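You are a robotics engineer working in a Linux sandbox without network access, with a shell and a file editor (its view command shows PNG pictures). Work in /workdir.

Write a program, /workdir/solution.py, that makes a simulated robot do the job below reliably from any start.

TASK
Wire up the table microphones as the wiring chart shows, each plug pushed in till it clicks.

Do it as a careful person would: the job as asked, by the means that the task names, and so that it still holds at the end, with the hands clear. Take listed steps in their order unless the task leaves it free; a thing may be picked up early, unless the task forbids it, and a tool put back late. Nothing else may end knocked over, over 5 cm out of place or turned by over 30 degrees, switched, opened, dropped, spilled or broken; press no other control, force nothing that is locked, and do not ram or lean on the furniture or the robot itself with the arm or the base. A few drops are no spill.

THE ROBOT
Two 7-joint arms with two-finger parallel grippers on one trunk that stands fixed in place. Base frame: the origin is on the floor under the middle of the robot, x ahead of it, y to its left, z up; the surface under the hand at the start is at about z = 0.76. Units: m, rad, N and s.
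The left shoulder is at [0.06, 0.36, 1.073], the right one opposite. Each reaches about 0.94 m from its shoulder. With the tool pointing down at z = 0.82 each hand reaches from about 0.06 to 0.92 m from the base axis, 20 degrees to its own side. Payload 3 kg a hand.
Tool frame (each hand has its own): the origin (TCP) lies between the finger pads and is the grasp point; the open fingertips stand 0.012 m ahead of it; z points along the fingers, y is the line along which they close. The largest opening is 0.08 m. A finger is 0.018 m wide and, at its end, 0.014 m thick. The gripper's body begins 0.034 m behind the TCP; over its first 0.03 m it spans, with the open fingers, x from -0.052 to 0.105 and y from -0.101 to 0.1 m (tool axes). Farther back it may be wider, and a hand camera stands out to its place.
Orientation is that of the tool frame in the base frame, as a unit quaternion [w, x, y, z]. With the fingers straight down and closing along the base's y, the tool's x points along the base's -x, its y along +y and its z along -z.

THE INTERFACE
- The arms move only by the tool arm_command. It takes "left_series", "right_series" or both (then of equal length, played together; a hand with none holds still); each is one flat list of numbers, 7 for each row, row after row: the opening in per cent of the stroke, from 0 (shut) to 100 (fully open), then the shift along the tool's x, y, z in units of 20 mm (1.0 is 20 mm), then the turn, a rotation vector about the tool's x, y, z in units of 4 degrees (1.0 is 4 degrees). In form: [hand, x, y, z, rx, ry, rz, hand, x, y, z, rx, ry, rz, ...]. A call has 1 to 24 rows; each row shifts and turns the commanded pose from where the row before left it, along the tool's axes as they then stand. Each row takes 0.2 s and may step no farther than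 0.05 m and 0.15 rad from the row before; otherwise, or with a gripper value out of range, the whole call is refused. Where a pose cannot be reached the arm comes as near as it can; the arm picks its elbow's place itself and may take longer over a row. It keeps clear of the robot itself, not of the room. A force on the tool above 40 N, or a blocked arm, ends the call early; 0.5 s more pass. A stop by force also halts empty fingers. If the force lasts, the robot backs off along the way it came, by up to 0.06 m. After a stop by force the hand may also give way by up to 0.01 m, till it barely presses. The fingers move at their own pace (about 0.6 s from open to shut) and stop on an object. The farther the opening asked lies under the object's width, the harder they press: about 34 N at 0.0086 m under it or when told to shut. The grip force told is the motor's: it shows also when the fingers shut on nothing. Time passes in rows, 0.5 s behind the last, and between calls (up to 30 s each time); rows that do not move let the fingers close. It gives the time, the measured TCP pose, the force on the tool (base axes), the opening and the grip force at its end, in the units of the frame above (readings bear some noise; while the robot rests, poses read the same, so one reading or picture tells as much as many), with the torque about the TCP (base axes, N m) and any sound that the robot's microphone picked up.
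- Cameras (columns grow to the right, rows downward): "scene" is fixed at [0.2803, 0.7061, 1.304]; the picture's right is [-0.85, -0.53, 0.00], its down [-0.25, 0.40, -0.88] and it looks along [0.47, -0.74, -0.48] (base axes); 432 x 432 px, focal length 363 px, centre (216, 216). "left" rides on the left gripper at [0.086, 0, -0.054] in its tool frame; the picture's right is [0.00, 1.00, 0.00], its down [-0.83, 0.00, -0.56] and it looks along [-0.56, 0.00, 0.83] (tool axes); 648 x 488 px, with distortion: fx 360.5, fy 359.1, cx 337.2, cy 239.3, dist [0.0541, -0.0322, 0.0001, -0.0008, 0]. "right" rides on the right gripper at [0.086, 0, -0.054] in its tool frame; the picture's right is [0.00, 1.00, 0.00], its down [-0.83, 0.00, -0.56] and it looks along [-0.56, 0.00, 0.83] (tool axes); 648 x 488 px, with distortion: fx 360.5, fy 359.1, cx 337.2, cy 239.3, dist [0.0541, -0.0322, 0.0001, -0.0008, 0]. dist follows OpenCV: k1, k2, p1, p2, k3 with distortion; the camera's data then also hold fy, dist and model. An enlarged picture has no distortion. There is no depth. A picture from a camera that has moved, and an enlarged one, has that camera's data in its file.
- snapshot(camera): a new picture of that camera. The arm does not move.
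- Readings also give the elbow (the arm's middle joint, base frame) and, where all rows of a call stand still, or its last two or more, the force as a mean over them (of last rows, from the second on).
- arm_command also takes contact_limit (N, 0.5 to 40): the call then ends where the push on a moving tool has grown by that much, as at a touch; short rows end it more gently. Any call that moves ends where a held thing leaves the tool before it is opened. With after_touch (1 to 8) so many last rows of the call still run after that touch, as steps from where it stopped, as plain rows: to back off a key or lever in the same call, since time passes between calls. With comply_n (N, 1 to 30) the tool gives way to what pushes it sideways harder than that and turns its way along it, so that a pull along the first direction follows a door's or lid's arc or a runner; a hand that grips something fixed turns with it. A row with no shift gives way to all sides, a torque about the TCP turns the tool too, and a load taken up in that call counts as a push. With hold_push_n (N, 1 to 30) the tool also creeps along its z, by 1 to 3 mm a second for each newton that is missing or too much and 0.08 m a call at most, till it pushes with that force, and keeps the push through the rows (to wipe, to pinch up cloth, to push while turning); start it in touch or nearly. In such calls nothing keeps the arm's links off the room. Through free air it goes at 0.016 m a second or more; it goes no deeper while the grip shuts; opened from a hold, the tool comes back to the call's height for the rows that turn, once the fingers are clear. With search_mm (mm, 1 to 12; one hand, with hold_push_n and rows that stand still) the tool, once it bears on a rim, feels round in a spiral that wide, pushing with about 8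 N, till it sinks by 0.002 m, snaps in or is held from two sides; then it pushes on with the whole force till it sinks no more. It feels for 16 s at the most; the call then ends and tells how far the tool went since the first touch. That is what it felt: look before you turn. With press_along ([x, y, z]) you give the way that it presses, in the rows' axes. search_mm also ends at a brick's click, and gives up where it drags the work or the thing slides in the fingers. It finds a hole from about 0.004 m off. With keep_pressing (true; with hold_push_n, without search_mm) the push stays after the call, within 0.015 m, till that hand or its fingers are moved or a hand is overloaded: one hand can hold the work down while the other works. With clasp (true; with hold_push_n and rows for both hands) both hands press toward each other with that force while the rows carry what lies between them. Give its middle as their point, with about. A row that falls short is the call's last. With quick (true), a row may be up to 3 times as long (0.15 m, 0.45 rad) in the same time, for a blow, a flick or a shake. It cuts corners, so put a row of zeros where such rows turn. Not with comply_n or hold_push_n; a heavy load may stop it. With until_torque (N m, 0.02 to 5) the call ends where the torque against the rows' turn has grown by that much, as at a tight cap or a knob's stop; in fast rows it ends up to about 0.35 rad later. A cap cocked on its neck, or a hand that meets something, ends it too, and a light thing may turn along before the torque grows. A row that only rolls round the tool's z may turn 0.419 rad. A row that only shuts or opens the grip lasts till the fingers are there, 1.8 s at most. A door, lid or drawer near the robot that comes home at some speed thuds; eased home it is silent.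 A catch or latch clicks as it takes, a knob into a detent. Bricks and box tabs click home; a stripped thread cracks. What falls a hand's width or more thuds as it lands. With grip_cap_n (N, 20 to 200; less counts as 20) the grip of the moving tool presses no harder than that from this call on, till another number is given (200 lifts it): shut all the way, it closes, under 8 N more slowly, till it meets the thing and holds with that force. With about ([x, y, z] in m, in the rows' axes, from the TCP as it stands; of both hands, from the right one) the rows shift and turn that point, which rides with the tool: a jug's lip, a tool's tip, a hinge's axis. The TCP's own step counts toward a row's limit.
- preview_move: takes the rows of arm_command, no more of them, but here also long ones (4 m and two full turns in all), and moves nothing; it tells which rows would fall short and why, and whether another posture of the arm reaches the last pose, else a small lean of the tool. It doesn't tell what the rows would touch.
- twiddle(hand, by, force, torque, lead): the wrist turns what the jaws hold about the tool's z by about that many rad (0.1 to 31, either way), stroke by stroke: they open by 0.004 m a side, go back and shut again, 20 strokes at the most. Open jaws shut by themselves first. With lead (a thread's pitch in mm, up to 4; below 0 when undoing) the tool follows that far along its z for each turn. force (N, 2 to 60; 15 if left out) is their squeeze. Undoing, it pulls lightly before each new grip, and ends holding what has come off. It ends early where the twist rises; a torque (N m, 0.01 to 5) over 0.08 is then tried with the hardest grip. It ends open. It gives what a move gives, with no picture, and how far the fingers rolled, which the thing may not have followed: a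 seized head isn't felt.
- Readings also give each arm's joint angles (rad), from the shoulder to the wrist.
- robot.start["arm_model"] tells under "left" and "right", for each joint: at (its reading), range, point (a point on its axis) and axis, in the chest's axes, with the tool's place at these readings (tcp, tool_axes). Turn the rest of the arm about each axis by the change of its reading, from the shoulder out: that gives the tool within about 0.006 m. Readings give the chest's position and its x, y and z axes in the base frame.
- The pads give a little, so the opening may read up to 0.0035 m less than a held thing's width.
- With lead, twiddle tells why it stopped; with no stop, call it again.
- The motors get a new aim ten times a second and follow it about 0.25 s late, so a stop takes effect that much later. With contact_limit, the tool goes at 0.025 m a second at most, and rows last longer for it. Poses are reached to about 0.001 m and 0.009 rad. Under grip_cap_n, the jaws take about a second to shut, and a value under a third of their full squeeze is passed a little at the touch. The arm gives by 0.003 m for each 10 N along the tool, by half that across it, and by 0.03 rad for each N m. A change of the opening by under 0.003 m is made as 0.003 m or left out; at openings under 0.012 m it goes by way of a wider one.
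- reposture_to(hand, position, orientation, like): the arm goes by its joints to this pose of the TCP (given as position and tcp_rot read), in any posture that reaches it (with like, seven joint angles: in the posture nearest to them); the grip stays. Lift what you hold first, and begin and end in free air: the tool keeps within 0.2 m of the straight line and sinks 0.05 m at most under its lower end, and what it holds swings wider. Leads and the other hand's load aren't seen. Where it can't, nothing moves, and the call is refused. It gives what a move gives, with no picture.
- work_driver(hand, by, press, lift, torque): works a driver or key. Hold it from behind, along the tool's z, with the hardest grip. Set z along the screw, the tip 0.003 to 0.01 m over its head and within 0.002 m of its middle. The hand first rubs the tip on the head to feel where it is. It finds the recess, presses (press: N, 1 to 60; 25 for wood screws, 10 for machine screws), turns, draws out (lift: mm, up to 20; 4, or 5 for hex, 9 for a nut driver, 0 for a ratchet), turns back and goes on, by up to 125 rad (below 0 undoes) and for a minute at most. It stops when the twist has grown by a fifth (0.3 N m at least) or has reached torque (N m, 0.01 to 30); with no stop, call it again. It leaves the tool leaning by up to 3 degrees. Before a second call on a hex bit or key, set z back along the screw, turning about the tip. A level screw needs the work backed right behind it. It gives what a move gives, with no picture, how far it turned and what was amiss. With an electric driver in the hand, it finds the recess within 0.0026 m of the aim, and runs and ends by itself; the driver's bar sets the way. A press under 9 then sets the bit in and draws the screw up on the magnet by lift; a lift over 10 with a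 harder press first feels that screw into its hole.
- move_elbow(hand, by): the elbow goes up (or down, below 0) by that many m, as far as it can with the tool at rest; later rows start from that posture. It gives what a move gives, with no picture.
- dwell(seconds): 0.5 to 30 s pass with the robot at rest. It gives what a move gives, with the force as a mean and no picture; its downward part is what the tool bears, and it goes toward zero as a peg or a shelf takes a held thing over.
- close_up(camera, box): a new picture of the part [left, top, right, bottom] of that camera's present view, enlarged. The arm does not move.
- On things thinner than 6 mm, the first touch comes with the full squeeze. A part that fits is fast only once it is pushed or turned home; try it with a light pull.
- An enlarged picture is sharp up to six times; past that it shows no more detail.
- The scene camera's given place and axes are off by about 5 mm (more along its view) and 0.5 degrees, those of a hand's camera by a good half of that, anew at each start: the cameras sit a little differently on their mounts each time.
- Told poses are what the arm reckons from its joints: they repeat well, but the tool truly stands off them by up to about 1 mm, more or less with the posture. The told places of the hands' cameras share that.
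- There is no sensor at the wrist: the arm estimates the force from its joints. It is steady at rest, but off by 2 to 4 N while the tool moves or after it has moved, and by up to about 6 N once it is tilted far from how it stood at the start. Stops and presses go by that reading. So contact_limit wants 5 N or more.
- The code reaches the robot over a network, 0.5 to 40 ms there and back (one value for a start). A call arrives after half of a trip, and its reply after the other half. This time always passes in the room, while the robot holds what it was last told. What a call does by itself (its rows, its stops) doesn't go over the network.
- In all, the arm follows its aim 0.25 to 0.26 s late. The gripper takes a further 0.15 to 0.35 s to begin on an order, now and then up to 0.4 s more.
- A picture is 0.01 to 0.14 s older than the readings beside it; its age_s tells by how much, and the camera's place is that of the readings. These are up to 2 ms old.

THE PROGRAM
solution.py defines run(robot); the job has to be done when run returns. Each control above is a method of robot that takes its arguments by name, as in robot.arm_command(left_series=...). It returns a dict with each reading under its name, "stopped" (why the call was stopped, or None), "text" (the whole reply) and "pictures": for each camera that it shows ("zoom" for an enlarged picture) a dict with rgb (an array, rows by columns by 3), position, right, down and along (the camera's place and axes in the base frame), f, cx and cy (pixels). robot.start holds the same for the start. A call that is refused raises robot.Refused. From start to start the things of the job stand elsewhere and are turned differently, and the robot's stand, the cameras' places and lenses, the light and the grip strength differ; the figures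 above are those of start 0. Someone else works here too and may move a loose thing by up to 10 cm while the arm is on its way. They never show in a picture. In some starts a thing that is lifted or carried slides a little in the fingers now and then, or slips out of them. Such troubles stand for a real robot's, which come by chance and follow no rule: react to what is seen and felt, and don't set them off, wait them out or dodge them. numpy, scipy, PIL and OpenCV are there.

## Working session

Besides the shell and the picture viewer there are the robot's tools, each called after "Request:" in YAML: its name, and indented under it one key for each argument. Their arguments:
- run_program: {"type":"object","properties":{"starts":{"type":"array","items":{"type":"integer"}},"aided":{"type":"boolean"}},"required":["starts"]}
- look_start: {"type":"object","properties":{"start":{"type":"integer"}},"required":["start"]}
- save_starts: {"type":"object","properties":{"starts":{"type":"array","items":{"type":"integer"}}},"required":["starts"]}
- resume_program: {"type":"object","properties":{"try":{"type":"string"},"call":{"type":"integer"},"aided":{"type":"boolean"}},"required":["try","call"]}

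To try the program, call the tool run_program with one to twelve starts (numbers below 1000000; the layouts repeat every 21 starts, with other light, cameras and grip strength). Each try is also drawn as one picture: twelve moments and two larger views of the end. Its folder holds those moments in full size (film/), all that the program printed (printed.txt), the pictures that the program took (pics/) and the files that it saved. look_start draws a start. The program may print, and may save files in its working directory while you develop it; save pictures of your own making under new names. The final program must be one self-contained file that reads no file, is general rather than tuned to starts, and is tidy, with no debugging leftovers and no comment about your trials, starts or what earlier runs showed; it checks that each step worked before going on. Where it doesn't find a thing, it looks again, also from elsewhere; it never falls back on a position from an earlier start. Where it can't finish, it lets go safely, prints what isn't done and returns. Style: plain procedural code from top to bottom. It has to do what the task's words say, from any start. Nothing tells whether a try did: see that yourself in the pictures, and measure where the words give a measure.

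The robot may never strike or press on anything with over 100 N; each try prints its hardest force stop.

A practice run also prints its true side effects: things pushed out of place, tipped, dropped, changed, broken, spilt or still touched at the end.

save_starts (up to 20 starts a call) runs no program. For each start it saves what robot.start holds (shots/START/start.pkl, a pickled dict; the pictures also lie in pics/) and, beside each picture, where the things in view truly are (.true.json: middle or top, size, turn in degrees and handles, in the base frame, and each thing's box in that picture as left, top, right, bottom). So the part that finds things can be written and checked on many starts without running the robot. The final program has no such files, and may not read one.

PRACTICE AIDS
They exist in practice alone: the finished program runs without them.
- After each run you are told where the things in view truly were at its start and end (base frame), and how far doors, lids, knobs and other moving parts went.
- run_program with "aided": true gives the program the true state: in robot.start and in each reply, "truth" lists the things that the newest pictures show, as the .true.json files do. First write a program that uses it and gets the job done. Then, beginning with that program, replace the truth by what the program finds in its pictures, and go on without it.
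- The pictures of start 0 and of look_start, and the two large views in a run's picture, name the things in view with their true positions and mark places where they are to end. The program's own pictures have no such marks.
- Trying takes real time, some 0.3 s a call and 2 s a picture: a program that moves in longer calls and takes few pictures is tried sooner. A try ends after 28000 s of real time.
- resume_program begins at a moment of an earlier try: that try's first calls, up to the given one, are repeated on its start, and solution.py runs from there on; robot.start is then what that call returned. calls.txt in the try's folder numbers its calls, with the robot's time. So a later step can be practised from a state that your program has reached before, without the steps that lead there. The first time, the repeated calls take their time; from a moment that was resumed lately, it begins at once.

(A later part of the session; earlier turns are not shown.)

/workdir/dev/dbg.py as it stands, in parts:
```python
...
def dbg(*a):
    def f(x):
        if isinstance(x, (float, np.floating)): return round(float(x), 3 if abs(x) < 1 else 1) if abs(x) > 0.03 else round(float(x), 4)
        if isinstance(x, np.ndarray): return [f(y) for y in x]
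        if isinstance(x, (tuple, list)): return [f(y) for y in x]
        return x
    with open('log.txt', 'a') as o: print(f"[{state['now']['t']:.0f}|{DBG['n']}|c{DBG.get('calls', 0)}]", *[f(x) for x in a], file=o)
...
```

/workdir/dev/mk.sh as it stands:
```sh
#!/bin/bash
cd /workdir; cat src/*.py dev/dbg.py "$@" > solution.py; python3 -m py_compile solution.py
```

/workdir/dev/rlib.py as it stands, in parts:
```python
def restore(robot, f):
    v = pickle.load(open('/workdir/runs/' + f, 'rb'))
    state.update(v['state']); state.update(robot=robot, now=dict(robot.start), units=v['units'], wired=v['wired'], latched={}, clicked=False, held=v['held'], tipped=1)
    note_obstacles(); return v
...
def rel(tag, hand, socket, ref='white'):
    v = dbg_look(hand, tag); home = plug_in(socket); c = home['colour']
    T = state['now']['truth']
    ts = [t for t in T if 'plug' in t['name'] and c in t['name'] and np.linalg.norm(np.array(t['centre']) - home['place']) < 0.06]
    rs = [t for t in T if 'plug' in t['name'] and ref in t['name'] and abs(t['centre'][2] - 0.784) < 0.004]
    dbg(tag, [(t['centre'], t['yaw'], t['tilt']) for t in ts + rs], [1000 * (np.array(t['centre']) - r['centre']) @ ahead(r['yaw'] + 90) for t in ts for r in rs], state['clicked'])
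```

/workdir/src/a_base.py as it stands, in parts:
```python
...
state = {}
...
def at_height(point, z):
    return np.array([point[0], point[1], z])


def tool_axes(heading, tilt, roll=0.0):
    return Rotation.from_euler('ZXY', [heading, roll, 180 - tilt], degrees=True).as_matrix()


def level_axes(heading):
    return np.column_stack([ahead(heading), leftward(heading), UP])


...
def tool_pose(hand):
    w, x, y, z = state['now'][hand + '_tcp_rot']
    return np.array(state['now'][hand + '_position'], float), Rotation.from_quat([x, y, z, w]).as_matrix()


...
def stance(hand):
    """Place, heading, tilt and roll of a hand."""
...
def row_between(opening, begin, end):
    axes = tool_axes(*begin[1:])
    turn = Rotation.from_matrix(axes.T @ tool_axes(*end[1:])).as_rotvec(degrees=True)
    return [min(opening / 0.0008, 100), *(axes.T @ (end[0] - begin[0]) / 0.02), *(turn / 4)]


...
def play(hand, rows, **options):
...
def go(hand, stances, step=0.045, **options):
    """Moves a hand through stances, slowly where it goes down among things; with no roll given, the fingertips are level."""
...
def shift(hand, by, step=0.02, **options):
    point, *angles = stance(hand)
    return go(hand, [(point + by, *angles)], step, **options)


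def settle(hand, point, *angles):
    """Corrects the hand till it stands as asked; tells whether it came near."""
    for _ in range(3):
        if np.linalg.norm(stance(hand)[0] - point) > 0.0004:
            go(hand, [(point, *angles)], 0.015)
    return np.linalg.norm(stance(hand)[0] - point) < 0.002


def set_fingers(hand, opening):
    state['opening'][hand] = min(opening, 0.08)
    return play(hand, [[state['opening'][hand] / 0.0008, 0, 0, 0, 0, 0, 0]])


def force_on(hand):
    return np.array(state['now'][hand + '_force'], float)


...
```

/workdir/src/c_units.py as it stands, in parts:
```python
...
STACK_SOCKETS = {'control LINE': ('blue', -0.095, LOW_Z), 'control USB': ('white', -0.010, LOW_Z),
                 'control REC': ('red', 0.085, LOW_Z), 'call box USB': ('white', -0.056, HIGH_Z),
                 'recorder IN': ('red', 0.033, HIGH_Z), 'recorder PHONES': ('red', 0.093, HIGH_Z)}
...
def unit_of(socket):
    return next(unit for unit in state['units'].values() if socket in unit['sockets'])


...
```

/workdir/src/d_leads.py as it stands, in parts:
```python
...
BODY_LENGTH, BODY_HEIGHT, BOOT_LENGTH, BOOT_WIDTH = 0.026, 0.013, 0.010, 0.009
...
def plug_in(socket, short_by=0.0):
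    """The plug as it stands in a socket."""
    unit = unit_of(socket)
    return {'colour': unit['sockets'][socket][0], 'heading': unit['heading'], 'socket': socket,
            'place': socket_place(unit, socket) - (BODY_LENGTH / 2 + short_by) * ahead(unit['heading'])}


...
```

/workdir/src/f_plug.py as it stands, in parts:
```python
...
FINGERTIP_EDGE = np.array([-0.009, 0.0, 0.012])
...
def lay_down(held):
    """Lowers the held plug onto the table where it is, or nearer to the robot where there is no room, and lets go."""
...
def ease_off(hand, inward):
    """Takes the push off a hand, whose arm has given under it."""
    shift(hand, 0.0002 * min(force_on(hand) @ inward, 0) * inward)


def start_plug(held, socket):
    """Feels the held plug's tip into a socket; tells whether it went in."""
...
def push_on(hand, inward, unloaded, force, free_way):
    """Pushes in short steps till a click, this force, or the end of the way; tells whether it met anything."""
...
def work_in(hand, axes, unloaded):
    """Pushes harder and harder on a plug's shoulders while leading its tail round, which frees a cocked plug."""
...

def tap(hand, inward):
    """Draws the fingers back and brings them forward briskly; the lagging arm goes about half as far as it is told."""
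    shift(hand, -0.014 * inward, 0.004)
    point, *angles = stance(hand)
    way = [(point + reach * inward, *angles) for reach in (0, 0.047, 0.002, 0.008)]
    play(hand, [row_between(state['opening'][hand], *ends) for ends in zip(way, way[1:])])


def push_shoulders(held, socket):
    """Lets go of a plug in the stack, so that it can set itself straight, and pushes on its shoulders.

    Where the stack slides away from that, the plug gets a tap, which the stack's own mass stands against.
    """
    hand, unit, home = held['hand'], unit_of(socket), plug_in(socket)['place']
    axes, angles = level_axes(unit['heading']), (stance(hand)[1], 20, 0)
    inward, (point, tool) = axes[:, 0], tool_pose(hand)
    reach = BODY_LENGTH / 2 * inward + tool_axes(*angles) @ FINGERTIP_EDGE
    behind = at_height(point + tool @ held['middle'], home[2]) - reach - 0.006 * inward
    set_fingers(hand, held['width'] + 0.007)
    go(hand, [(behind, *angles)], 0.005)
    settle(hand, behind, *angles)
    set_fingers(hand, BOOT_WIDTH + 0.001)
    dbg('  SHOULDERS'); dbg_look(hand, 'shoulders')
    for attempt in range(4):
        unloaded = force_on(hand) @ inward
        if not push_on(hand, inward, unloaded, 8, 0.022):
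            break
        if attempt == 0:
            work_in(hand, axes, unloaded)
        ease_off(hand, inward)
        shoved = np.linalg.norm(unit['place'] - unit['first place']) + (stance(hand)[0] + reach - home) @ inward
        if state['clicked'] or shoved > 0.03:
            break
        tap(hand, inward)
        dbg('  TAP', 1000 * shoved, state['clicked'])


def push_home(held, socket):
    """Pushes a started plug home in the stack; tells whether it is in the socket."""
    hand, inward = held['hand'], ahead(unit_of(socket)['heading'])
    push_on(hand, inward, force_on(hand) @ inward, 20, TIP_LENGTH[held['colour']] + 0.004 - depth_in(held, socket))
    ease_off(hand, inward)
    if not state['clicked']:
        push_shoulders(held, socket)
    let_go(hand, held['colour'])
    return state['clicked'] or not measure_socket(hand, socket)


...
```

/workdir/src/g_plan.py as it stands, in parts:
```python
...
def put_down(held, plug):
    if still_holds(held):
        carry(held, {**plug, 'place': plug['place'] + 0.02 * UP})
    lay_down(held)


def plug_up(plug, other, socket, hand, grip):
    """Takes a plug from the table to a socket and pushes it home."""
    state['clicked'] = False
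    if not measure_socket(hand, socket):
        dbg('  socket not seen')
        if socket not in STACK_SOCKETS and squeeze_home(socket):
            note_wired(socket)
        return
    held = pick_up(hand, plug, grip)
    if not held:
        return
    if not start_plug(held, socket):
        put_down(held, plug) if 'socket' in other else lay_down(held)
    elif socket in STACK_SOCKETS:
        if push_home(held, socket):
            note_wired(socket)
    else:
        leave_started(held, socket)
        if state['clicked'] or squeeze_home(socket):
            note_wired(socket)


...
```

Request:
resume_program:
  try: "050_start132"
  call: 744
  aided: true

```text
start 132: the program ran to its end; ended at 1225 s after 55 calls; force stops 0; side effects: none; picture: runs/053_start132/film.png
truly, at the start (base frame, m): red audio lead middle [0.62, 0.067, 0.763]; red audio plug middle [0.597, 0.231, 0.766], turned 7.0 degrees; red audio plug middle [0.644, -0.096, 0.766], turned -172.0 degrees; white usb lead middle [0.636, 0.179, 0.765]; white usb plug middle [0.666, 0.339, 0.766], turned -19.0 degrees; white usb plug middle [0.635, 0.018, 0.766], turned -178.0 degrees; blue network lead middle [0.644, 0.251, 0.763]; blue network plug middle [0.608, 0.411, 0.766], turned 9.0 degrees; blue network plug middle [0.68, 0.09, 0.766], turned -169.0 degrees; blue network lead middle [0.669, -0.216, 0.763]; blue network plug middle [0.696, -0.053, 0.766], turned -11.0 degrees; blue network plug middle [0.647, -0.379, 0.766], turned 174.0 degrees; blue network lead middle [0.622, -0.334, 0.763]; blue network plug middle [0.65, -0.172, 0.766], turned -10.0 degrees; blue network plug middle [0.595, -0.496, 0.766], turned 170.0 degrees; blue network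 lead middle [0.724, -0.331, 0.763]
truly, at the end (base frame, m): red audio lead middle [0.665, 0.419, 0.767]; red audio plug middle [0.597, 0.562, 0.766], turned 9.0 degrees; red audio plug middle [0.792, 0.335, 0.783], turned -103.0 degrees; white usb lead middle [0.679, 0.238, 0.804]; white usb plug middle [0.768, 0.243, 0.784], turned -102.0 degrees; white usb plug middle [0.757, 0.2, 0.84], turned -107.0 degrees; blue network lead middle [0.687, 0.103, 0.775]; blue network plug middle [0.782, 0.073, 0.784], turned -91.0 degrees; blue network plug middle [0.751, 0.16, 0.784], turned -102.0 degrees; blue network lead middle [0.693, -0.037, 0.773]; blue network plug middle [0.782, 0.01, 0.784], turned -93.0 degrees; blue network plug middle [0.777, -0.094, 0.784], turned -85.0 degrees; blue network lead middle [0.68, -0.344, 0.773]; blue network plug middle [0.78, -0.312, 0.784], turned -89.0 degrees; blue network plug middle [0.754, -0.406, 0.784], turned -98.0 degrees; blue network lead middle [0.69, -0.2, 0.773]
t: 1213.0
left_position: [0.7096, 0.3301, 0.7926]
left_tcp_rot: [0.172, -0.01, 0.985, 0.003]
left_force: [-2.2, 0.6, 0.1]
left_ft_torque: [0.09, -0.12, 0.09]
left_opening: 0.0103
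left_grasp_force: 0.2
left_joint angles: [0.26, 0.681, -0.168, 2.021, 0.407, 0.113, -0.229]
left_elbow: [0.317, 0.3061, 1.267]
right_position: [0.4006, -0.3777, 1.0017]
right_tcp_rot: [0.0, 0.001, 1.0, -0.002]
right_force: [0.2, 0.1, -0.9]
right_ft_torque: [-0.12, 0.0, 0.0]
right_opening: 0.0664
right_grasp_force: 0.0
right_joint angles: [-0.033, -0.562, -0.017, 2.808, -0.017, 0.894, -0.037]
right_elbow: [-0.038, -0.358, 1.384]
left joints allow a turn about the tool's z of: [4.538, -2.793]
chest position: [-0.0001, -0.0001, 1.073]
chest axes: [[1.0, 0.0001, -0.0001], [-0.0001, 1.0, 0.0001], [0.0001, -0.0001, 1.0]]
stops so far: 9, the hardest at 41 N
t: 1222.5
left_position: [0.7189, 0.3306, 0.792]
left_tcp_rot: [0.172, -0.01, 0.985, 0.004]
left_force: [-1.1, 0.6, 1.1]
left_ft_torque: [0.07, -0.18, 0.15]
left_opening: 0.0101
left_grasp_force: 0.0
left_joint angles: [0.257, 0.7, -0.169, 1.984, 0.391, 0.131, -0.215]
left_elbow: [0.3208, 0.3058, 1.262]
right_position: [0.4007, -0.3777, 1.0016]
right_tcp_rot: [0.0, 0.001, 1.0, -0.002]
right_force: [0.1, -0.5, -0.8]
right_ft_torque: [-0.03, 0.07, 0.06]
right_opening: 0.0664
right_grasp_force: 0.1
right_joint angles: [-0.033, -0.56, -0.017, 2.808, -0.017, 0.894, -0.037]
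right_elbow: [-0.038, -0.358, 1.384]
left joints allow a turn about the tool's z of: [4.538, -2.793]
chest position: [-0.0001, 0.0, 1.073]
chest axes: [[1.0, 0.0, -0.0001], [0.0, 1.0, 0.0], [0.0001, 0.0, 1.0]]
heard: snap
stops so far: 9, the hardest at 41 N
```

```bash
cd /workdir; d=$(ls -d runs/* | tail -1); grep -v " push " $d/log.txt | cut -c1-230; cut -c1-400 $d/printed.txt | grep -v "^right\|^chest\|joint\|elbow"
```

```text
[1196|0|c13]   SHOULDERS
[1211|2|c35] pre [[[0.74, 0.332, 0.783], -89.0, 93], [[0.743, 0.236, 0.784], -88.0, 90]] [0.352] False
[1213|3|c38] post [[[0.762, 0.333, 0.784], -93.0, 90], [[0.753, 0.239, 0.784], -94.0, 90]] [2.4] False
[1213|3|c38]   TAP 3.5 False
[1220|4|c49] pre [[[0.762, 0.334, 0.783], -94.0, 92], [[0.753, 0.239, 0.784], -94.0, 90]] [2.4] False
[1222|5|c52] post [[[0.792, 0.335, 0.783], -103.0, 92], [[0.768, 0.243, 0.784], -102.0, 90]] [4.3] True
[1222|5|c52]   TAP 15.7 True
[1225|6|c55] end [[[0.792, 0.335, 0.783], -103.0, 92], [[0.768, 0.243, 0.784], -102.0, 90]] [4.3] True
t: 1213.0
left_position: [0.7096, 0.3301, 0.7926]
left_tcp_rot: [0.172, -0.01, 0.985, 0.003]
left_force: [-2.2, 0.6, 0.1]
left_ft_torque: [0.09, -0.12, 0.09]
left_opening: 0.0103
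left_grasp_force: 0.2
stops so far: 9, the hardest at 41 N
t: 1222.5
left_position: [0.7189, 0.3306, 0.792]
left_tcp_rot: [0.172, -0.01, 0.985, 0.004]
left_force: [-1.1, 0.6, 1.1]
left_ft_torque: [0.07, -0.18, 0.15]
left_opening: 0.0101
left_grasp_force: 0.0
heard: snap
stops so far: 9, the hardest at 41 N
```

```bash
cd /workdir; cat > dev/r21.py <<'E'

def tap2(hand, inward, R, way, quick=False):
    shift(hand, -R * inward, 0.008)
    point, *angles = stance(hand)
    way = [(point + reach * inward, *angles) for reach in way]
    r = play(hand, [row_between(state['opening'][hand], *ends) for ends in zip(way, way[1:])], **({'quick': True} if quick else {}))
def run(robot):
    v = restore(robot, '050_start132/v141_before.pkl'); state['snags'] = 0
    held, socket = state['held'], 'control REC'
    hand, unit, home = held['hand'], unit_of(socket), plug_in(socket)['place']
    axes, angles = level_axes(unit['heading']), (stance(hand)[1], 20, 0)
    inward = axes[:, 0]
    push_on(hand, inward, force_on(hand) @ inward, 16, 0.012); ease_off(hand, inward)
    point, tool = tool_pose(hand)
    reach = BODY_LENGTH / 2 * inward + tool_axes(*angles) @ FINGERTIP_EDGE
    behind = at_height(point + tool @ held['middle'], home[2]) - reach - 0.006 * inward
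    set_fingers(hand, held['width'] + 0.007)
    go(hand, [(behind, *angles)], 0.005)
    settle(hand, behind, *angles)
    set_fingers(hand, BOOT_WIDTH + 0.001)
    for R, way, quick in PLAN:
        push_on(hand, inward, force_on(hand) @ inward, 8, 0.05); ease_off(hand, inward)
        rel('pre', hand, socket); p = stance(hand)[0]
        tap2(hand, inward, R, way, quick); dbg('TAP', R, way, quick)
        rel('post', hand, socket)
        if state['clicked']: break
        shift(hand, (p - stance(hand)[0]) @ inward * inward - 0.002 * inward, 0.005)
PLAN = [(0.034, (0, 0.047, 0.002, 0.008), False), (0.028, (0, 0.047, 0.002, 0.008), False), (0.022, (0, 0.047, 0.002, 0.008), False), (0.022, (0, 0.047, -0.02, 0.008), True)]
E
dev/mk.sh dev/rlib.py dev/r21.py
```

```text
(no output)
```

Request:
resume_program:
  try: "050_start132"
  call: 744
  aided: true

```text
start 132: the program ran to its end; ended at 1220 s after 46 calls; force stops 0; side effects: mic lead1 is still touched; picture: runs/054_start132/film.png
truly, at the start (base frame, m): red audio lead middle [0.62, 0.067, 0.763]; red audio plug middle [0.597, 0.231, 0.766], turned 7.0 degrees; red audio plug middle [0.644, -0.096, 0.766], turned -172.0 degrees; white usb lead middle [0.636, 0.179, 0.765]; white usb plug middle [0.666, 0.339, 0.766], turned -19.0 degrees; white usb plug middle [0.635, 0.018, 0.766], turned -178.0 degrees; blue network lead middle [0.644, 0.251, 0.763]; blue network plug middle [0.608, 0.411, 0.766], turned 9.0 degrees; blue network plug middle [0.68, 0.09, 0.766], turned -169.0 degrees; blue network lead middle [0.669, -0.216, 0.763]; blue network plug middle [0.696, -0.053, 0.766], turned -11.0 degrees; blue network plug middle [0.647, -0.379, 0.766], turned 174.0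 degrees; blue network lead middle [0.622, -0.334, 0.763]; blue network plug middle [0.65, -0.172, 0.766], turned -10.0 degrees; blue network plug middle [0.595, -0.496, 0.766], turned 170.0 degrees; blue network lead middle [0.724, -0.331, 0.763]
truly, at the end (base frame, m): red audio lead middle [0.644, 0.411, 0.766]; red audio plug middle [0.597, 0.561, 0.766], turned 4.0 degrees; red audio plug middle [0.761, 0.334, 0.784], turned -92.0 degrees; white usb lead middle [0.664, 0.221, 0.804]; white usb plug middle [0.752, 0.24, 0.784], turned -93.0 degrees; blue network lead middle [0.686, 0.094, 0.775]; blue network plug middle [0.782, 0.074, 0.784], turned -91.0 degrees; blue network lead middle [0.693, -0.037, 0.773]; blue network plug middle [0.783, 0.01, 0.784], turned -92.0 degrees; blue network plug middle [0.777, -0.094, 0.784], turned -85.0 degrees; blue network lead middle [0.68, -0.344, 0.773]; blue network plug middle [0.78, -0.312, 0.784], turned -89.0 degrees; blue network plug middle [0.754, -0.406, 0.784], turned -98.0 degrees; blue network lead middle [0.69, -0.2, 0.773]; blue network plug middle [0.78, -0.157, 0.784], turned -90.0 degrees; blue network plug middle [0.776, -0.25, 0.784], turned -84.0 degrees
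```

```bash
cd /workdir; d=$(ls -d runs/* | tail -1); grep -v " push " $d/log.txt | cut -c1-230
```

```text
[1201|1|c21] pre [[[0.737, 0.331, 0.783], -89.0, 92], [[0.742, 0.236, 0.784], -88.0, 90]] [-1.7] False
[1204|1|c23] TAP 0.034 [0, 0.047, 0.002, 0.008] False
[1204|2|c24] post [[[0.739, 0.332, 0.783], -89.0, 92], [[0.743, 0.236, 0.784], -88.0, 90]] [-0.647] False
[1209|3|c31] pre [[[0.739, 0.332, 0.783], -89.0, 92], [[0.743, 0.236, 0.784], -88.0, 90]] [-0.647] False
[1212|3|c33] TAP 0.028 [0, 0.047, 0.002, 0.008] False
[1212|4|c34] post [[[0.746, 0.333, 0.783], -90.0, 92], [[0.745, 0.238, 0.784], -89.0, 90]] [2.7] False
[1218|5|c43] pre [[[0.746, 0.333, 0.783], -89.0, 92], [[0.745, 0.237, 0.784], -89.0, 90]] [2.7] False
[1220|5|c45] TAP 0.022 [0, 0.047, 0.002, 0.008] False
[1220|6|c46] post [[[0.761, 0.334, 0.784], -92.0, 91], [[0.752, 0.24, 0.784], -93.0, 90]] [4.1] True
```

```bash
cd /workdir; sed -i 's/^PLAN = .*/PLAN = [(0.026, (0, 0.047, 0.002, 0.016), False)] * 5/' dev/r21.py; dev/mk.sh dev/rlib.py dev/r21.py
```

```text
(no output)
```

Request:
resume_program:
  try: "050_start132"
  call: 744
  aided: true

```text
start 132: the program ran to its end; ended at 1213 s after 37 calls; force stops 0; side effects: mic lead1 is still touched; picture: runs/055_start132/film.png
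truly, at the start (base frame, m): red audio lead middle [0.62, 0.067, 0.763]; red audio plug middle [0.597, 0.231, 0.766], turned 7.0 degrees; red audio plug middle [0.644, -0.096, 0.766], turned -172.0 degrees; white usb lead middle [0.636, 0.179, 0.765]; white usb plug middle [0.666, 0.339, 0.766], turned -19.0 degrees; white usb plug middle [0.635, 0.018, 0.766], turned -178.0 degrees; blue network lead middle [0.644, 0.251, 0.763]; blue network plug middle [0.608, 0.411, 0.766], turned 9.0 degrees; blue network plug middle [0.68, 0.09, 0.766], turned -169.0 degrees; blue network lead middle [0.669, -0.216, 0.763]; blue network plug middle [0.696, -0.053, 0.766], turned -11.0 degrees; blue network plug middle [0.647, -0.379, 0.766], turned 174.0 degrees; blue network lead middle [0.622, -0.334, 0.763]; blue network plug middle [0.65, -0.172, 0.766], turned -10.0 degrees; blue network plug middle [0.595, -0.496, 0.766], turned 170.0 degrees; blue network lead middle [0.724, -0.331, 0.763]
truly, at the end (base frame, m): red audio lead middle [0.636, 0.412, 0.768]; red audio plug middle [0.598, 0.563, 0.766], turned -4.0 degrees; red audio plug middle [0.753, 0.334, 0.784], turned -90.0 degrees; white usb lead middle [0.662, 0.216, 0.804]; white usb plug middle [0.748, 0.239, 0.784], turned -91.0 degrees; blue network lead middle [0.686, 0.092, 0.775]; blue network plug middle [0.782, 0.074, 0.784], turned -91.0 degrees; blue network lead middle [0.693, -0.037, 0.773]; blue network plug middle [0.783, 0.01, 0.785], turned -92.0 degrees; blue network plug middle [0.777, -0.094, 0.784], turned -85.0 degrees; blue network lead middle [0.68, -0.344, 0.773]; blue network plug middle [0.78, -0.312, 0.784], turned -89.0 degrees; blue network plug middle [0.754, -0.406, 0.784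], turned -98.0 degrees; blue network lead middle [0.69, -0.2, 0.773]; blue network plug middle [0.78, -0.157, 0.784], turned -90.0 degrees; blue network plug middle [0.776, -0.25, 0.784], turned -84.0 degrees
```

```bash
cd /workdir; d=$(ls -d runs/* | tail -1); grep -v " push " $d/log.txt | cut -c1-230;  sed -i 's/^PLAN = .*/PLAN = [(0.036, (0, 0.062, -0.005, 0.016), True)] * 5/' dev/r21.py; dev/mk.sh dev/rlib.py dev/r21.py
```

```text
[1201|1|c21] pre [[[0.737, 0.331, 0.783], -89.0, 92], [[0.742, 0.236, 0.784], -88.0, 90]] [-1.7] False
[1204|1|c23] TAP 0.026 [0, 0.047, 0.002, 0.016] False
[1204|2|c24] post [[[0.746, 0.333, 0.784], -90.0, 91], [[0.746, 0.238, 0.784], -90.0, 90]] [0.0] False
[1210|3|c34] pre [[[0.746, 0.333, 0.784], -89.0, 91], [[0.746, 0.238, 0.784], -90.0, 90]] [0.0] False
[1213|3|c36] TAP 0.026 [0, 0.047, 0.002, 0.016] False
[1213|4|c37] post [[[0.753, 0.334, 0.784], -90.0, 91], [[0.748, 0.239, 0.784], -91.0, 90]] [3.3] True
```

Request:
resume_program:
  try: "050_start132"
  call: 744
  aided: true

```text
start 132: the program ran to its end; ended at 1214 s after 38 calls; force stops 0; side effects: mic lead1 is still touched; picture: runs/056_start132/film.png
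truly, at the start (base frame, m): red audio lead middle [0.62, 0.067, 0.763]; red audio plug middle [0.597, 0.231, 0.766], turned 7.0 degrees; red audio plug middle [0.644, -0.096, 0.766], turned -172.0 degrees; white usb lead middle [0.636, 0.179, 0.765]; white usb plug middle [0.666, 0.339, 0.766], turned -19.0 degrees; white usb plug middle [0.635, 0.018, 0.766], turned -178.0 degrees; blue network lead middle [0.644, 0.251, 0.763]; blue network plug middle [0.608, 0.411, 0.766], turned 9.0 degrees; blue network plug middle [0.68, 0.09, 0.766], turned -169.0 degrees; blue network lead middle [0.669, -0.216, 0.763]; blue network plug middle [0.696, -0.053, 0.766], turned -11.0 degrees; blue network plug middle [0.647, -0.379, 0.766], turned 174.0 degrees; blue network lead middle [0.622, -0.334, 0.763]; blue network plug middle [0.65, -0.172, 0.766], turned -10.0 degrees; blue network plug middle [0.595, -0.496, 0.766], turned 170.0 degrees; blue network lead middle [0.724, -0.331, 0.763]
truly, at the end (base frame, m): red audio lead middle [0.638, 0.412, 0.766]; red audio plug middle [0.598, 0.563, 0.766], turned -1.0 degrees; red audio plug middle [0.756, 0.334, 0.783], turned -92.0 degrees; white usb lead middle [0.662, 0.218, 0.804]; white usb plug middle [0.749, 0.239, 0.784], turned -92.0 degrees; blue network lead middle [0.686, 0.092, 0.775]; blue network plug middle [0.782, 0.074, 0.784], turned -91.0 degrees; blue network lead middle [0.693, -0.037, 0.773]; blue network plug middle [0.783, 0.01, 0.785], turned -92.0 degrees; blue network plug middle [0.777, -0.094, 0.784], turned -85.0 degrees; blue network lead middle [0.68, -0.344, 0.773]; blue network plug middle [0.78, -0.312, 0.784], turned -89.0 degrees; blue network plug middle [0.754, -0.406, 0.784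], turned -98.0 degrees; blue network lead middle [0.69, -0.2, 0.773]; blue network plug middle [0.78, -0.157, 0.784], turned -90.0 degrees; blue network plug middle [0.776, -0.25, 0.784], turned -84.0 degrees
```

```bash
cd /workdir; d=$(ls -d runs/* | tail -1); grep -v " push " $d/log.txt | cut -c1-230
```

```text
[1201|1|c21] pre [[[0.737, 0.331, 0.783], -89.0, 92], [[0.742, 0.236, 0.784], -88.0, 90]] [-1.7] False
[1204|1|c23] TAP 0.036 [0, 0.062, -0.005, 0.016] True
[1204|2|c24] post [[[0.747, 0.333, 0.783], -90.0, 92], [[0.746, 0.238, 0.784], -90.0, 90]] [1.0] False
[1212|3|c35] pre [[[0.747, 0.333, 0.784], -89.0, 91], [[0.746, 0.238, 0.784], -90.0, 90]] [1.0] False
[1214|3|c37] TAP 0.036 [0, 0.062, -0.005, 0.016] True
[1214|4|c38] post [[[0.756, 0.334, 0.783], -92.0, 92], [[0.749, 0.239, 0.784], -92.0, 90]] [3.7] True
```

```bash
cd /workdir
python3 - <<'E'
p='src/f_plug.py'; s=open(p).read()
s=s.replace('''def tap(hand, inward):
    """Draws the fingers back and brings them forward briskly; the lagging arm goes about half as far as it is told."""
    shift(hand, -0.014 * inward, 0.004)
    point, *angles = stance(hand)
    way = [(point + reach * inward, *angles) for reach in (0, 0.047, 0.002, 0.008)]
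''','''def tap(hand, inward, run_up):
    """Draws the fingers back and brings them forward briskly; the lagging arm turns back a centimetre short of its aim."""
    shift(hand, -run_up * inward, 0.007)
    point, *angles = stance(hand)
    way = [(point + reach * inward, *angles) for reach in (0, 0.047, 0.002, run_up - 0.008)]
''')
a=s.index("    for attempt in range(4):\n        unloaded"); b=s.index('def push_home')
s=s[:a]+'''    run_up, gone = 0.025, -np.inf
    for attempt in range(7):
        unloaded = force_on(hand) @ inward
        if state['clicked'] or not push_on(hand, inward, unloaded, 8, 0.028):
            break
        if attempt == 0:
            work_in(hand, axes, unloaded)
        ease_off(hand, inward)
        before, gone = gone, (stance(hand)[0] + reach - home) @ inward
        if state['clicked'] or gone + np.linalg.norm(unit['place'] - unit['first place']) > 0.036:
            break
        if gone - before < 0.004:
            run_up = max(run_up - 0.004, 0.014)
        tap(hand, inward, run_up)
        dbg('  TAP', 1000 * gone, 1000 * run_up, state['clicked'])


'''+s[b:]
open(p,'w').write(s)
p='src/g_plan.py'; s=open(p).read()
s=s.replace('''    if not start_plug(held, socket):
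        put_down(held, plug) if 'socket' in other else lay_down(held)
    elif socket in STACK_SOCKETS:
''','''    if not start_plug(held, socket):
        if 'socket' in other:
            put_down(held, plug)
        else:
            lay_down(held)
    elif socket in STACK_SOCKETS:
''')
open(p,'w').write(s)
E
cat dev/mk.sh; cat dev/short.sh; python3 dev/t_sim.py 1,6,10,17 v/b.png 2>&1 | cut -c1-300
```

```text
#!/bin/bash
cd /workdir; cat src/*.py dev/dbg.py "$@" > solution.py; python3 -m py_compile solution.py
#!/bin/bash
# short.sh RUNGLOB : log without the plain successful steps
python /workdir/dev/lg.py "$1" 2>/dev/null | sed -E 's/ \|side[0-9]+ -?[0-9]+,-?[0-9.]+,-?[0-9]+ sq[0-9]+:-?[0-9]+\/-?[0-9.]+\*$/ ok/; s/push ([-0-9]+:[-0-9]+ )*[-0-9]+:([-0-9]+)\*/p\2*/; s/ way[0-9]//; s/STOP\( the force on the tool passed its limit at ([0-9]+)\)/STOP\1/g; s/ sq[0-9]+:-?[0-9]+\/-?[0-9.]+( g[0-9]+)?//g' | grep -vE '^$|c[0-4] @[^ ]+( t[0-9.>]+)( ok| p[0-9]+\*)$' | cut -c1-${2:-170}
1 12 hrL5 hwLtr8 hbLr10 [L6] kb5 [L2] | hbR4 hbRr4 [R0] [R0] | [R0] [R0] | [R1] [R0] | [L3] [L0] | [L3] [L0] | 6
6 12 hwL9 hrL11 hbLt7 [L3] [L1] | hbRr5 [R1] hbR6 [R0] | hbRr5 [R0] [R0] | [R1] [R0] | hwL6 [L3] [L0] | hrL6 [L3] [L0] | 9
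10 12 hwL6 hrLt4 hbRr11 [R4] [L1] | hbR4 hbRt4 [R0] [R0] | hbR4 hbRr4 [R0] [R0] | [R1] [R0] | hwL4 [L1] [L0] | [L3] [L0] | 10
17 12 hrL7 hwL7 kb14 hbLr7 [L2] [L1] | hbR3 [R0] [R0] | hbR1 hbRr4 [R0] [R0] | [R1] [R0] | hrL6 hwL4 [L1] [L0] | hrL6 [L3] [L0] | 10
```

```bash
cd /workdir; dev/mk.sh
```

```text
(no output)
```

Request:
run_program:
  starts: [153,143,106,105,109,114,118,123]

```text
start 153: the program ran to its end; ended at 1031 s after 740 calls; force stops 0; side effects: none; picture: runs/057_start153/film.png
truly, at the start (base frame, m): red audio lead middle [0.62, 0.067, 0.763]; red audio plug middle [0.597, 0.231, 0.766], turned 7.0 degrees; red audio plug middle [0.644, -0.096, 0.766], turned -172.0 degrees; white usb lead middle [0.637, 0.179, 0.765]; white usb plug middle [0.666, 0.338, 0.767], turned -19.0 degrees; white usb plug middle [0.635, 0.017, 0.766], turned -177.0 degrees; blue network lead middle [0.644, 0.25, 0.763]; blue network plug middle [0.608, 0.411, 0.766], turned 9.0 degrees; blue network plug middle [0.68, 0.09, 0.766], turned -169.0 degrees; blue network lead middle [0.669, -0.216, 0.763]; blue network plug middle [0.696, -0.054, 0.766], turned -11.0 degrees; blue network plug middle [0.647, -0.379, 0.766], turned 174.0 degrees; blue network lead middle [0.622, -0.334, 0.763]; blue network plug middle [0.649, -0.172, 0.766], turned -10.0 degrees; blue network plug middle [0.595, -0.496, 0.766], turned 170.0 degrees; blue network lead middle [0.724, -0.332, 0.763]
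truly, at the end (base frame, m): red audio lead middle [0.652, 0.302, 0.801]; red audio plug middle [0.741, 0.282, 0.84], turned -90.0 degrees; red audio plug middle [0.741, 0.334, 0.784], turned -90.0 degrees; white usb lead middle [0.652, 0.211, 0.803]; white usb plug middle [0.738, 0.239, 0.784], turned -90.0 degrees; white usb plug middle [0.738, 0.193, 0.84], turned -91.0 degrees; blue network lead middle [0.671, 0.098, 0.772]; blue network plug middle [0.775, 0.07, 0.784], turned -86.0 degrees; blue network plug middle [0.738, 0.154, 0.784], turned -91.0 degrees; blue network lead middle [0.689, -0.038, 0.773]; blue network plug middle [0.777, 0.008, 0.784], turned -91.0 degrees; blue network plug middle [0.776, -0.093, 0.784], turned -86.0 degrees; blue network lead middle [0.68, -0.344, 0.773]; blue network plug middle [0.779, -0.312, 0.784], turned -89.0 degrees; blue network plug middle [0.755, -0.406, 0.784], turned -98.0 degrees; blue network lead middle [0.688, -0.199, 0.773]
All leads are plugged in.

start 143: the program ran to its end; ended at 1899 s after 1848 calls; force stops 3, the hardest at 40 N; side effects: none; picture: runs/057_start143/film.png
truly, at the start (base frame, m): red audio lead middle [0.581, 0.177, 0.764]; red audio plug middle [0.571, 0.339, 0.767], turned 10.0 degrees; red audio plug middle [0.578, 0.013, 0.766], turned -177.0 degrees; white usb lead middle [0.601, 0.295, 0.764]; white usb plug middle [0.61, 0.455, 0.766], turned -7.0 degrees; white usb plug middle [0.643, 0.146, 0.767], turned -147.0 degrees; blue network lead middle [0.718, 0.165, 0.763]; blue network plug middle [0.686, 0.327, 0.766], turned 11.0 degrees; blue network plug middle [0.749, 0.004, 0.766], turned -169.0 degrees; blue network lead middle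 [0.586, -0.268, 0.763]; blue network plug middle [0.577, -0.103, 0.766], turned 3.0 degrees; blue network plug middle [0.594, -0.432, 0.766], turned -177.0 degrees; blue network lead middle [0.66, -0.185, 0.763]; blue network plug middle [0.651, -0.021, 0.766], turned 3.0 degrees; blue network plug middle [0.668, -0.349, 0.766], turned -177.0 degrees; blue network lead middle [0.721, -0.307, 0.763]
truly, at the end (base frame, m): red audio lead middle [0.64, 0.47, 0.776]; red audio plug middle [0.592, 0.621, 0.766], turned 149.0 degrees; red audio plug middle [0.729, 0.376, 0.784], turned -60.0 degrees; white usb lead middle [0.596, 0.294, 0.756]; white usb plug middle [0.745, 0.282, 0.784], turned -82.0 degrees; white usb plug middle [0.518, 0.308, 0.646], turned 95.0 degrees; blue network lead middle [0.687, 0.142, 0.773]; blue network plug middle [0.763, 0.199, 0.784], turned -80.0 degrees; blue network plug middle [0.787, 0.122, 0.784], turned -88.0 degrees; blue network lead middle [0.693, -0.301, 0.773]; blue network plug middle [0.785, -0.259, 0.784], turned -94.0 degrees; blue network plug middle [0.774, -0.36, 0.784], turned -87.0 degrees; blue network lead middle [0.694, 0.025, 0.773]; blue network plug middle [0.786, 0.059, 0.784], turned -93.0 degrees; blue network plug middle [0.777, -0.032, 0.784], turned -92.0 degrees; blue network lead middle [0.692, -0.141, 0.773]
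Not plugged in till it clicked: call box USB, recorder IN

start 106: the program ran to its end; ended at 856 s after 638 calls; force stops 3, the hardest at 40 N; side effects: none; picture: runs/057_start106/film.png
truly, at the start (base frame, m): red audio lead middle [0.607, 0.075, 0.763]; red audio plug middle [0.603, 0.24, 0.766], turned 1.0 degrees; red audio plug middle [0.611, -0.09, 0.766], turned -179.0 degrees; white usb lead middle [0.685, 0.107, 0.763]; white usb plug middle [0.648, 0.265, 0.766], turned 8.0 degrees; white usb plug middle [0.736, -0.047, 0.766], turned -163.0 degrees; blue network lead middle [0.706, 0.009, 0.765]; blue network plug middle [0.701, 0.172, 0.766], turned 9.0 degrees; blue network plug middle [0.686, -0.154, 0.766], turned 171.0 degrees; blue network lead middle [0.731, -0.312, 0.763]; blue network plug middle [0.724, -0.148, 0.766], turned 1.0 degrees; blue network plug middle [0.743, -0.477, 0.766], turned -176.0 degrees; blue network lead middle [0.608, -0.391, 0.763]; blue network plug middle [0.58, -0.229, 0.766], turned 10.0 degrees; blue network plug middle [0.637, -0.553, 0.766], turned -170.0 degrees; blue network lead middle [0.715, -0.415, 0.763]
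truly, at the end (base frame, m): red audio lead middle [0.656, 0.164, 0.801]; red audio plug middle [0.746, 0.168, 0.84], turned -75.0 degrees; red audio plug middle [0.733, 0.218, 0.784], turned -74.0 degrees; white usb lead middle [0.68, 0.077, 0.802]; white usb plug middle [0.769, 0.082, 0.84], turned -75.0 degrees; white usb plug middle [0.756, 0.126, 0.784], turned -74.0 degrees; blue network lead middle [0.692, -0.015, 0.773]; blue network plug middle [0.781, 0.045, 0.784], turned -75.0 degrees; blue network plug middle [0.778, -0.042, 0.784], turned -82.0 degrees; blue network lead middle [0.711, -0.156, 0.773]; blue network plug middle [0.783, -0.105, 0.784], turned -87.0 degrees; blue network plug middle [0.814, -0.198, 0.784], turned -85.0 degrees; blue network lead middle [0.734, -0.461, 0.774]; blue network plug middle [0.808, -0.422, 0.784], turned -88.0 degrees; blue network plug middle [0.837, -0.51, 0.785], turned -105.0 degrees; blue network lead middle [0.723, -0.306, 0.773]
All leads are plugged in.

start 105: the program ran to its end; ended at 1086 s after 780 calls; force stops 2, the hardest at 40 N; side effects: mic lead1 a on the floor; mic lead1 b on the floor; picture: runs/057_start105/film.png
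truly, at the start (base frame, m): red audio lead middle [0.609, 0.162, 0.763]; red audio plug middle [0.624, 0.326, 0.766], turned -5.0 degrees; red audio plug middle [0.594, -0.002, 0.766], turned 175.0 degrees; white usb lead middle [0.705, 0.183, 0.763]; white usb plug middle [0.761, 0.335, 0.766], turned -20.0 degrees; white usb plug middle [0.648, 0.031, 0.766], turned 160.0 degrees; blue network lead middle [0.733, 0.087, 0.763]; blue network plug middle [0.767, 0.246, 0.766], turned -4.0 degrees; blue network plug middle [0.691, -0.07, 0.766], turned 170.0 degrees; blue network lead middle [0.701, -0.482, 0.763]; blue network plug middle [0.725, -0.319, 0.766], turned -9.0 degrees; blue network plug middle [0.677, -0.645, 0.766], turned 171.0 degrees; blue network lead middle [0.609, -0.4, 0.763]; blue network plug middle [0.582, -0.238, 0.766], turned 9.0 degrees; blue network plug middle [0.635, -0.563, 0.766], turned -171.0 degrees; blue network lead middle [0.671, -0.33, 0.763]
truly, at the end (base frame, m): red audio lead middle [0.447, 0.433, 0.006]; red audio plug middle [0.472, 0.288, 0.007], turned -52.0 degrees; white usb lead middle [0.677, 0.091, 0.805]; white usb plug middle [0.764, 0.077, 0.841], turned -90.0 degrees; white usb plug middle [0.763, 0.123, 0.784], turned -89.0 degrees; blue network lead middle [0.688, -0.013, 0.773]; blue network plug middle [0.766, 0.038, 0.784], turned -91.0 degrees; blue network plug middle [0.787, -0.044, 0.784], turned -89.0 degrees; blue network lead middle [0.704, -0.297, 0.773]; blue network plug middle [0.8, -0.256, 0.784], turned -91.0 degrees; blue network plug middle [0.783, -0.355, 0.784], turned -88.0 degrees; blue network lead middle [0.684, -0.443, 0.773]; blue network plug middle [0.784, -0.417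, 0.784], turned -92.0 degrees; blue network plug middle [0.76, -0.495, 0.784], turned -91.0 degrees; blue network lead middle [0.705, -0.149, 0.772]; blue network plug middle [0.786, -0.106, 0.784], turned -93.0 degrees
Not plugged in till it clicked: control REC, recorder IN

start 109: the program ran to its end; ended at 905 s after 646 calls; force stops 1, the hardest at 40 N; side effects: none; picture: runs/057_start109/film.png
truly, at the start (base frame, m): red audio lead middle [0.647, 0.127, 0.763]; red audio plug middle [0.669, 0.291, 0.766], turned -8.0 degrees; red audio plug middle [0.625, -0.036, 0.766], turned 172.0 degrees; white usb lead middle [0.727, 0.188, 0.763]; white usb plug middle [0.739, 0.35, 0.766], turned -4.0 degrees; white usb plug middle [0.698, 0.028, 0.766], turned 164.0 degrees; blue network lead middle [0.73, 0.116, 0.764]; blue network plug middle [0.721, 0.28, 0.767], turned 4.0 degrees; blue network plug middle [0.73, -0.048, 0.766], turned 177.0 degrees; blue network lead middle [0.618, -0.398, 0.763]; blue network plug middle [0.618, -0.233, 0.766], turned 0.0 degrees; blue network plug middle [0.618, -0.562, 0.766], turned -180.0 degrees; blue network lead middle [0.75, -0.319, 0.763]; blue network plug middle [0.744, -0.155, 0.766], turned 2.0 degrees; blue network plug middle [0.755, -0.483, 0.766], turned -178.0 degrees; blue network lead middle [0.666, -0.299, 0.763]
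truly, at the end (base frame, m): red audio lead middle [0.672, 0.225, 0.802]; red audio plug middle [0.762, 0.214, 0.84], turned -84.0 degrees; red audio plug middle [0.758, 0.265, 0.784], turned -84.0 degrees; white usb lead middle [0.681, 0.134, 0.803]; white usb plug middle [0.769, 0.125, 0.84], turned -86.0 degrees; white usb plug middle [0.765, 0.17, 0.784], turned -83.0 degrees; blue network lead middle [0.697, 0.038, 0.773]; blue network plug middle [0.775, 0.087, 0.784], turned -85.0 degrees; blue network plug middle [0.796, 0.015, 0.784], turned -86.0 degrees; blue network lead middle [0.732, -0.252, 0.773]; blue network plug middle [0.807, -0.208, 0.784], turned -94.0 degrees; blue network plug middle [0.832, -0.302, 0.784], turned -91.0 degrees; blue network lead middle [0.715, -0.093, 0.773]; blue network plug middle [0.796, -0.047, 0.784], turned -92.0 degrees; blue network plug middle [0.809, -0.146, 0.784], turned -89.0 degrees; blue network lead middle [0.75, -0.411, 0.773]
All leads are plugged in.

start 114: the program ran to its end; ended at 1966 s after 1481 calls; force stops 12, the hardest at 92 N; side effects: none; picture: runs/057_start114/film.png
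truly, at the start (base frame, m): red audio lead middle [0.668, -0.048, 0.765]; red audio plug middle [0.625, 0.111, 0.766], turned 13.0 degrees; red audio plug middle [0.697, -0.21, 0.766], turned -178.0 degrees; white usb lead middle [0.701, 0.06, 0.763]; white usb plug middle [0.645, 0.213, 0.766], turned 20.0 degrees; white usb plug middle [0.755, -0.093, 0.766], turned -160.0 degrees; blue network lead middle [0.671, 0.008, 0.764]; blue network plug middle [0.696, 0.171, 0.767], turned -8.0 degrees; blue network plug middle [0.646, -0.154, 0.766], turned 174.0 degrees; blue network lead middle [0.606, -0.403, 0.763]; blue network plug middle [0.6, -0.238, 0.766], turned 2.0 degrees; blue network plug middle [0.612, -0.567, 0.766], turned -178.0 degrees; blue network lead middle [0.746, -0.367, 0.763]; blue network plug middle [0.75, -0.202, 0.766], turned -2.0 degrees; blue network plug middle [0.741, -0.531, 0.766], turned 178.0 degrees; blue network lead middle [0.731, -0.436, 0.765]
truly, at the end (base frame, m): red audio lead middle [0.722, 0.214, 0.8]; red audio plug middle [0.815, 0.241, 0.784], turned -95.0 degrees; red audio plug middle [0.809, 0.189, 0.84], turned -95.0 degrees; white usb lead middle [0.715, 0.124, 0.803]; white usb plug middle [0.8, 0.101, 0.84], turned -96.0 degrees; white usb plug middle [0.804, 0.146, 0.784], turned -93.0 degrees; blue network lead middle [0.706, 0.014, 0.773]; blue network plug middle [0.798, 0.061, 0.784], turned -96.0 degrees; blue network plug middle [0.789, -0.033, 0.784], turned -90.0 degrees; blue network lead middle [0.74, -0.339, 0.782]; blue network plug middle [0.795, -0.257, 0.784], turned -90.0 degrees; blue network plug middle [0.798, -0.389, 0.784], turned -63.0 degrees; blue network lead middle [0.705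, -0.14, 0.773]; blue network plug middle [0.79, -0.096, 0.784], turned -93.0 degrees; blue network plug middle [0.795, -0.194, 0.784], turned -88.0 degrees; blue network lead middle [0.713, -0.474, 0.773]
All leads are plugged in.

start 118: the program ran to its end; ended at 964 s after 681 calls; force stops 2, the hardest at 73 N; side effects: none; picture: runs/057_start118/film.png
truly, at the start (base frame, m): red audio lead middle [0.613, 0.093, 0.763]; red audio plug middle [0.625, 0.258, 0.766], turned -2.0 degrees; red audio plug middle [0.597, -0.071, 0.766], turned 175.0 degrees; white usb lead middle [0.633, 0.181, 0.763]; white usb plug middle [0.629, 0.343, 0.766], turned 5.0 degrees; white usb plug middle [0.635, 0.018, 0.766], turned -179.0 degrees; blue network lead middle [0.721, 0.097, 0.763]; blue network plug middle [0.68, 0.256, 0.766], turned 14.0 degrees; blue network plug middle [0.761, -0.063, 0.766], turned -166.0 degrees; blue network lead middle [0.592, -0.38, 0.763]; blue network plug middle [0.586, -0.216, 0.766], turned 2.0 degrees; blue network plug middle [0.598, -0.545, 0.766], turned -178.0 degrees; blue network lead middle [0.644, -0.288, 0.763]; blue network plug middle [0.65, -0.123, 0.766], turned -2.0 degrees; blue network plug middle [0.637, -0.452, 0.766], turned 178.0 degrees; blue network lead middle [0.75, -0.307, 0.763]
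truly, at the end (base frame, m): red audio lead middle [0.659, 0.229, 0.801]; red audio plug middle [0.748, 0.214, 0.84], turned -87.0 degrees; red audio plug middle [0.746, 0.266, 0.784], turned -87.0 degrees; white usb lead middle [0.663, 0.138, 0.804]; white usb plug middle [0.75, 0.126, 0.84], turned -88.0 degrees; white usb plug middle [0.748, 0.171, 0.784], turned -87.0 degrees; blue network lead middle [0.688, 0.035, 0.773]; blue network plug middle [0.754, 0.087, 0.784], turned -88.0 degrees; blue network plug middle [0.796, 0.018, 0.784], turned -89.0 degrees; blue network lead middle [0.706, -0.086, 0.773]; blue network plug middle [0.794, -0.044, 0.784], turned -94.0 degrees; blue network plug middle [0.793, -0.142, 0.784], turned -87.0 degrees; blue network lead middle [0.703, -0.404, 0.773]; blue network plug middle [0.801, -0.367, 0.784], turned -85.0 degrees; blue network plug middle [0.779, -0.463, 0.784], turned -95.0 degrees; blue network lead middle [0.708, -0.251, 0.773]
All leads are plugged in.

start 123: the program ran to its end; ended at 1078 s after 765 calls; force stops 4, the hardest at 40 N; side effects: none; picture: runs/057_start123/film.png
truly, at the start (base frame, m): red audio lead middle [0.597, 0.113, 0.763]; red audio plug middle [0.613, 0.278, 0.766], turned -5.0 degrees; red audio plug middle [0.582, -0.051, 0.766], turned 175.0 degrees; white usb lead middle [0.658, 0.212, 0.763]; white usb plug middle [0.669, 0.374, 0.766], turned -4.0 degrees; white usb plug middle [0.646, 0.05, 0.766], turned 176.0 degrees; blue network lead middle [0.706, 0.147, 0.763]; blue network plug middle [0.728, 0.31, 0.766], turned -8.0 degrees; blue network plug middle [0.684, -0.016, 0.766], turned 172.0 degrees; blue network lead middle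 [0.642, -0.274, 0.763]; blue network plug middle [0.674, -0.113, 0.766], turned -11.0 degrees; blue network plug middle [0.61, -0.435, 0.766], turned 169.0 degrees; blue network lead middle [0.755, -0.25, 0.763]; blue network plug middle [0.756, -0.085, 0.766], turned -2.0 degrees; blue network plug middle [0.769, -0.414, 0.766], turned -170.0 degrees; blue network lead middle [0.731, -0.354, 0.763]
truly, at the end (base frame, m): red audio lead middle [0.669, 0.247, 0.801]; red audio plug middle [0.759, 0.233, 0.84], turned -85.0 degrees; red audio plug middle [0.755, 0.285, 0.784], turned -85.0 degrees; white usb lead middle [0.677, 0.154, 0.803]; white usb plug middle [0.765, 0.145, 0.84], turned -86.0 degrees; white usb plug middle [0.761, 0.19, 0.784], turned -83.0 degrees; blue network lead middle [0.696, 0.052, 0.772]; blue network plug middle [0.77, 0.106, 0.784], turned -86.0 degrees; blue network plug middle [0.797, 0.015, 0.784], turned -87.0 degrees; blue network lead middle [0.714, -0.413, 0.773]; blue network plug middle [0.802, -0.369, 0.784], turned -91.0 degrees; blue network plug middle [0.802, -0.468, 0.784], turned -89.0 degrees; blue network lead middle [0.709, -0.091, 0.773]; blue network plug middle [0.799, -0.048, 0.784], turned -90.0 degrees; blue network plug middle [0.793, -0.143, 0.784], turned -85.0 degrees; blue network lead middle [0.711, -0.253, 0.773]
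All leads are plugged in.
```

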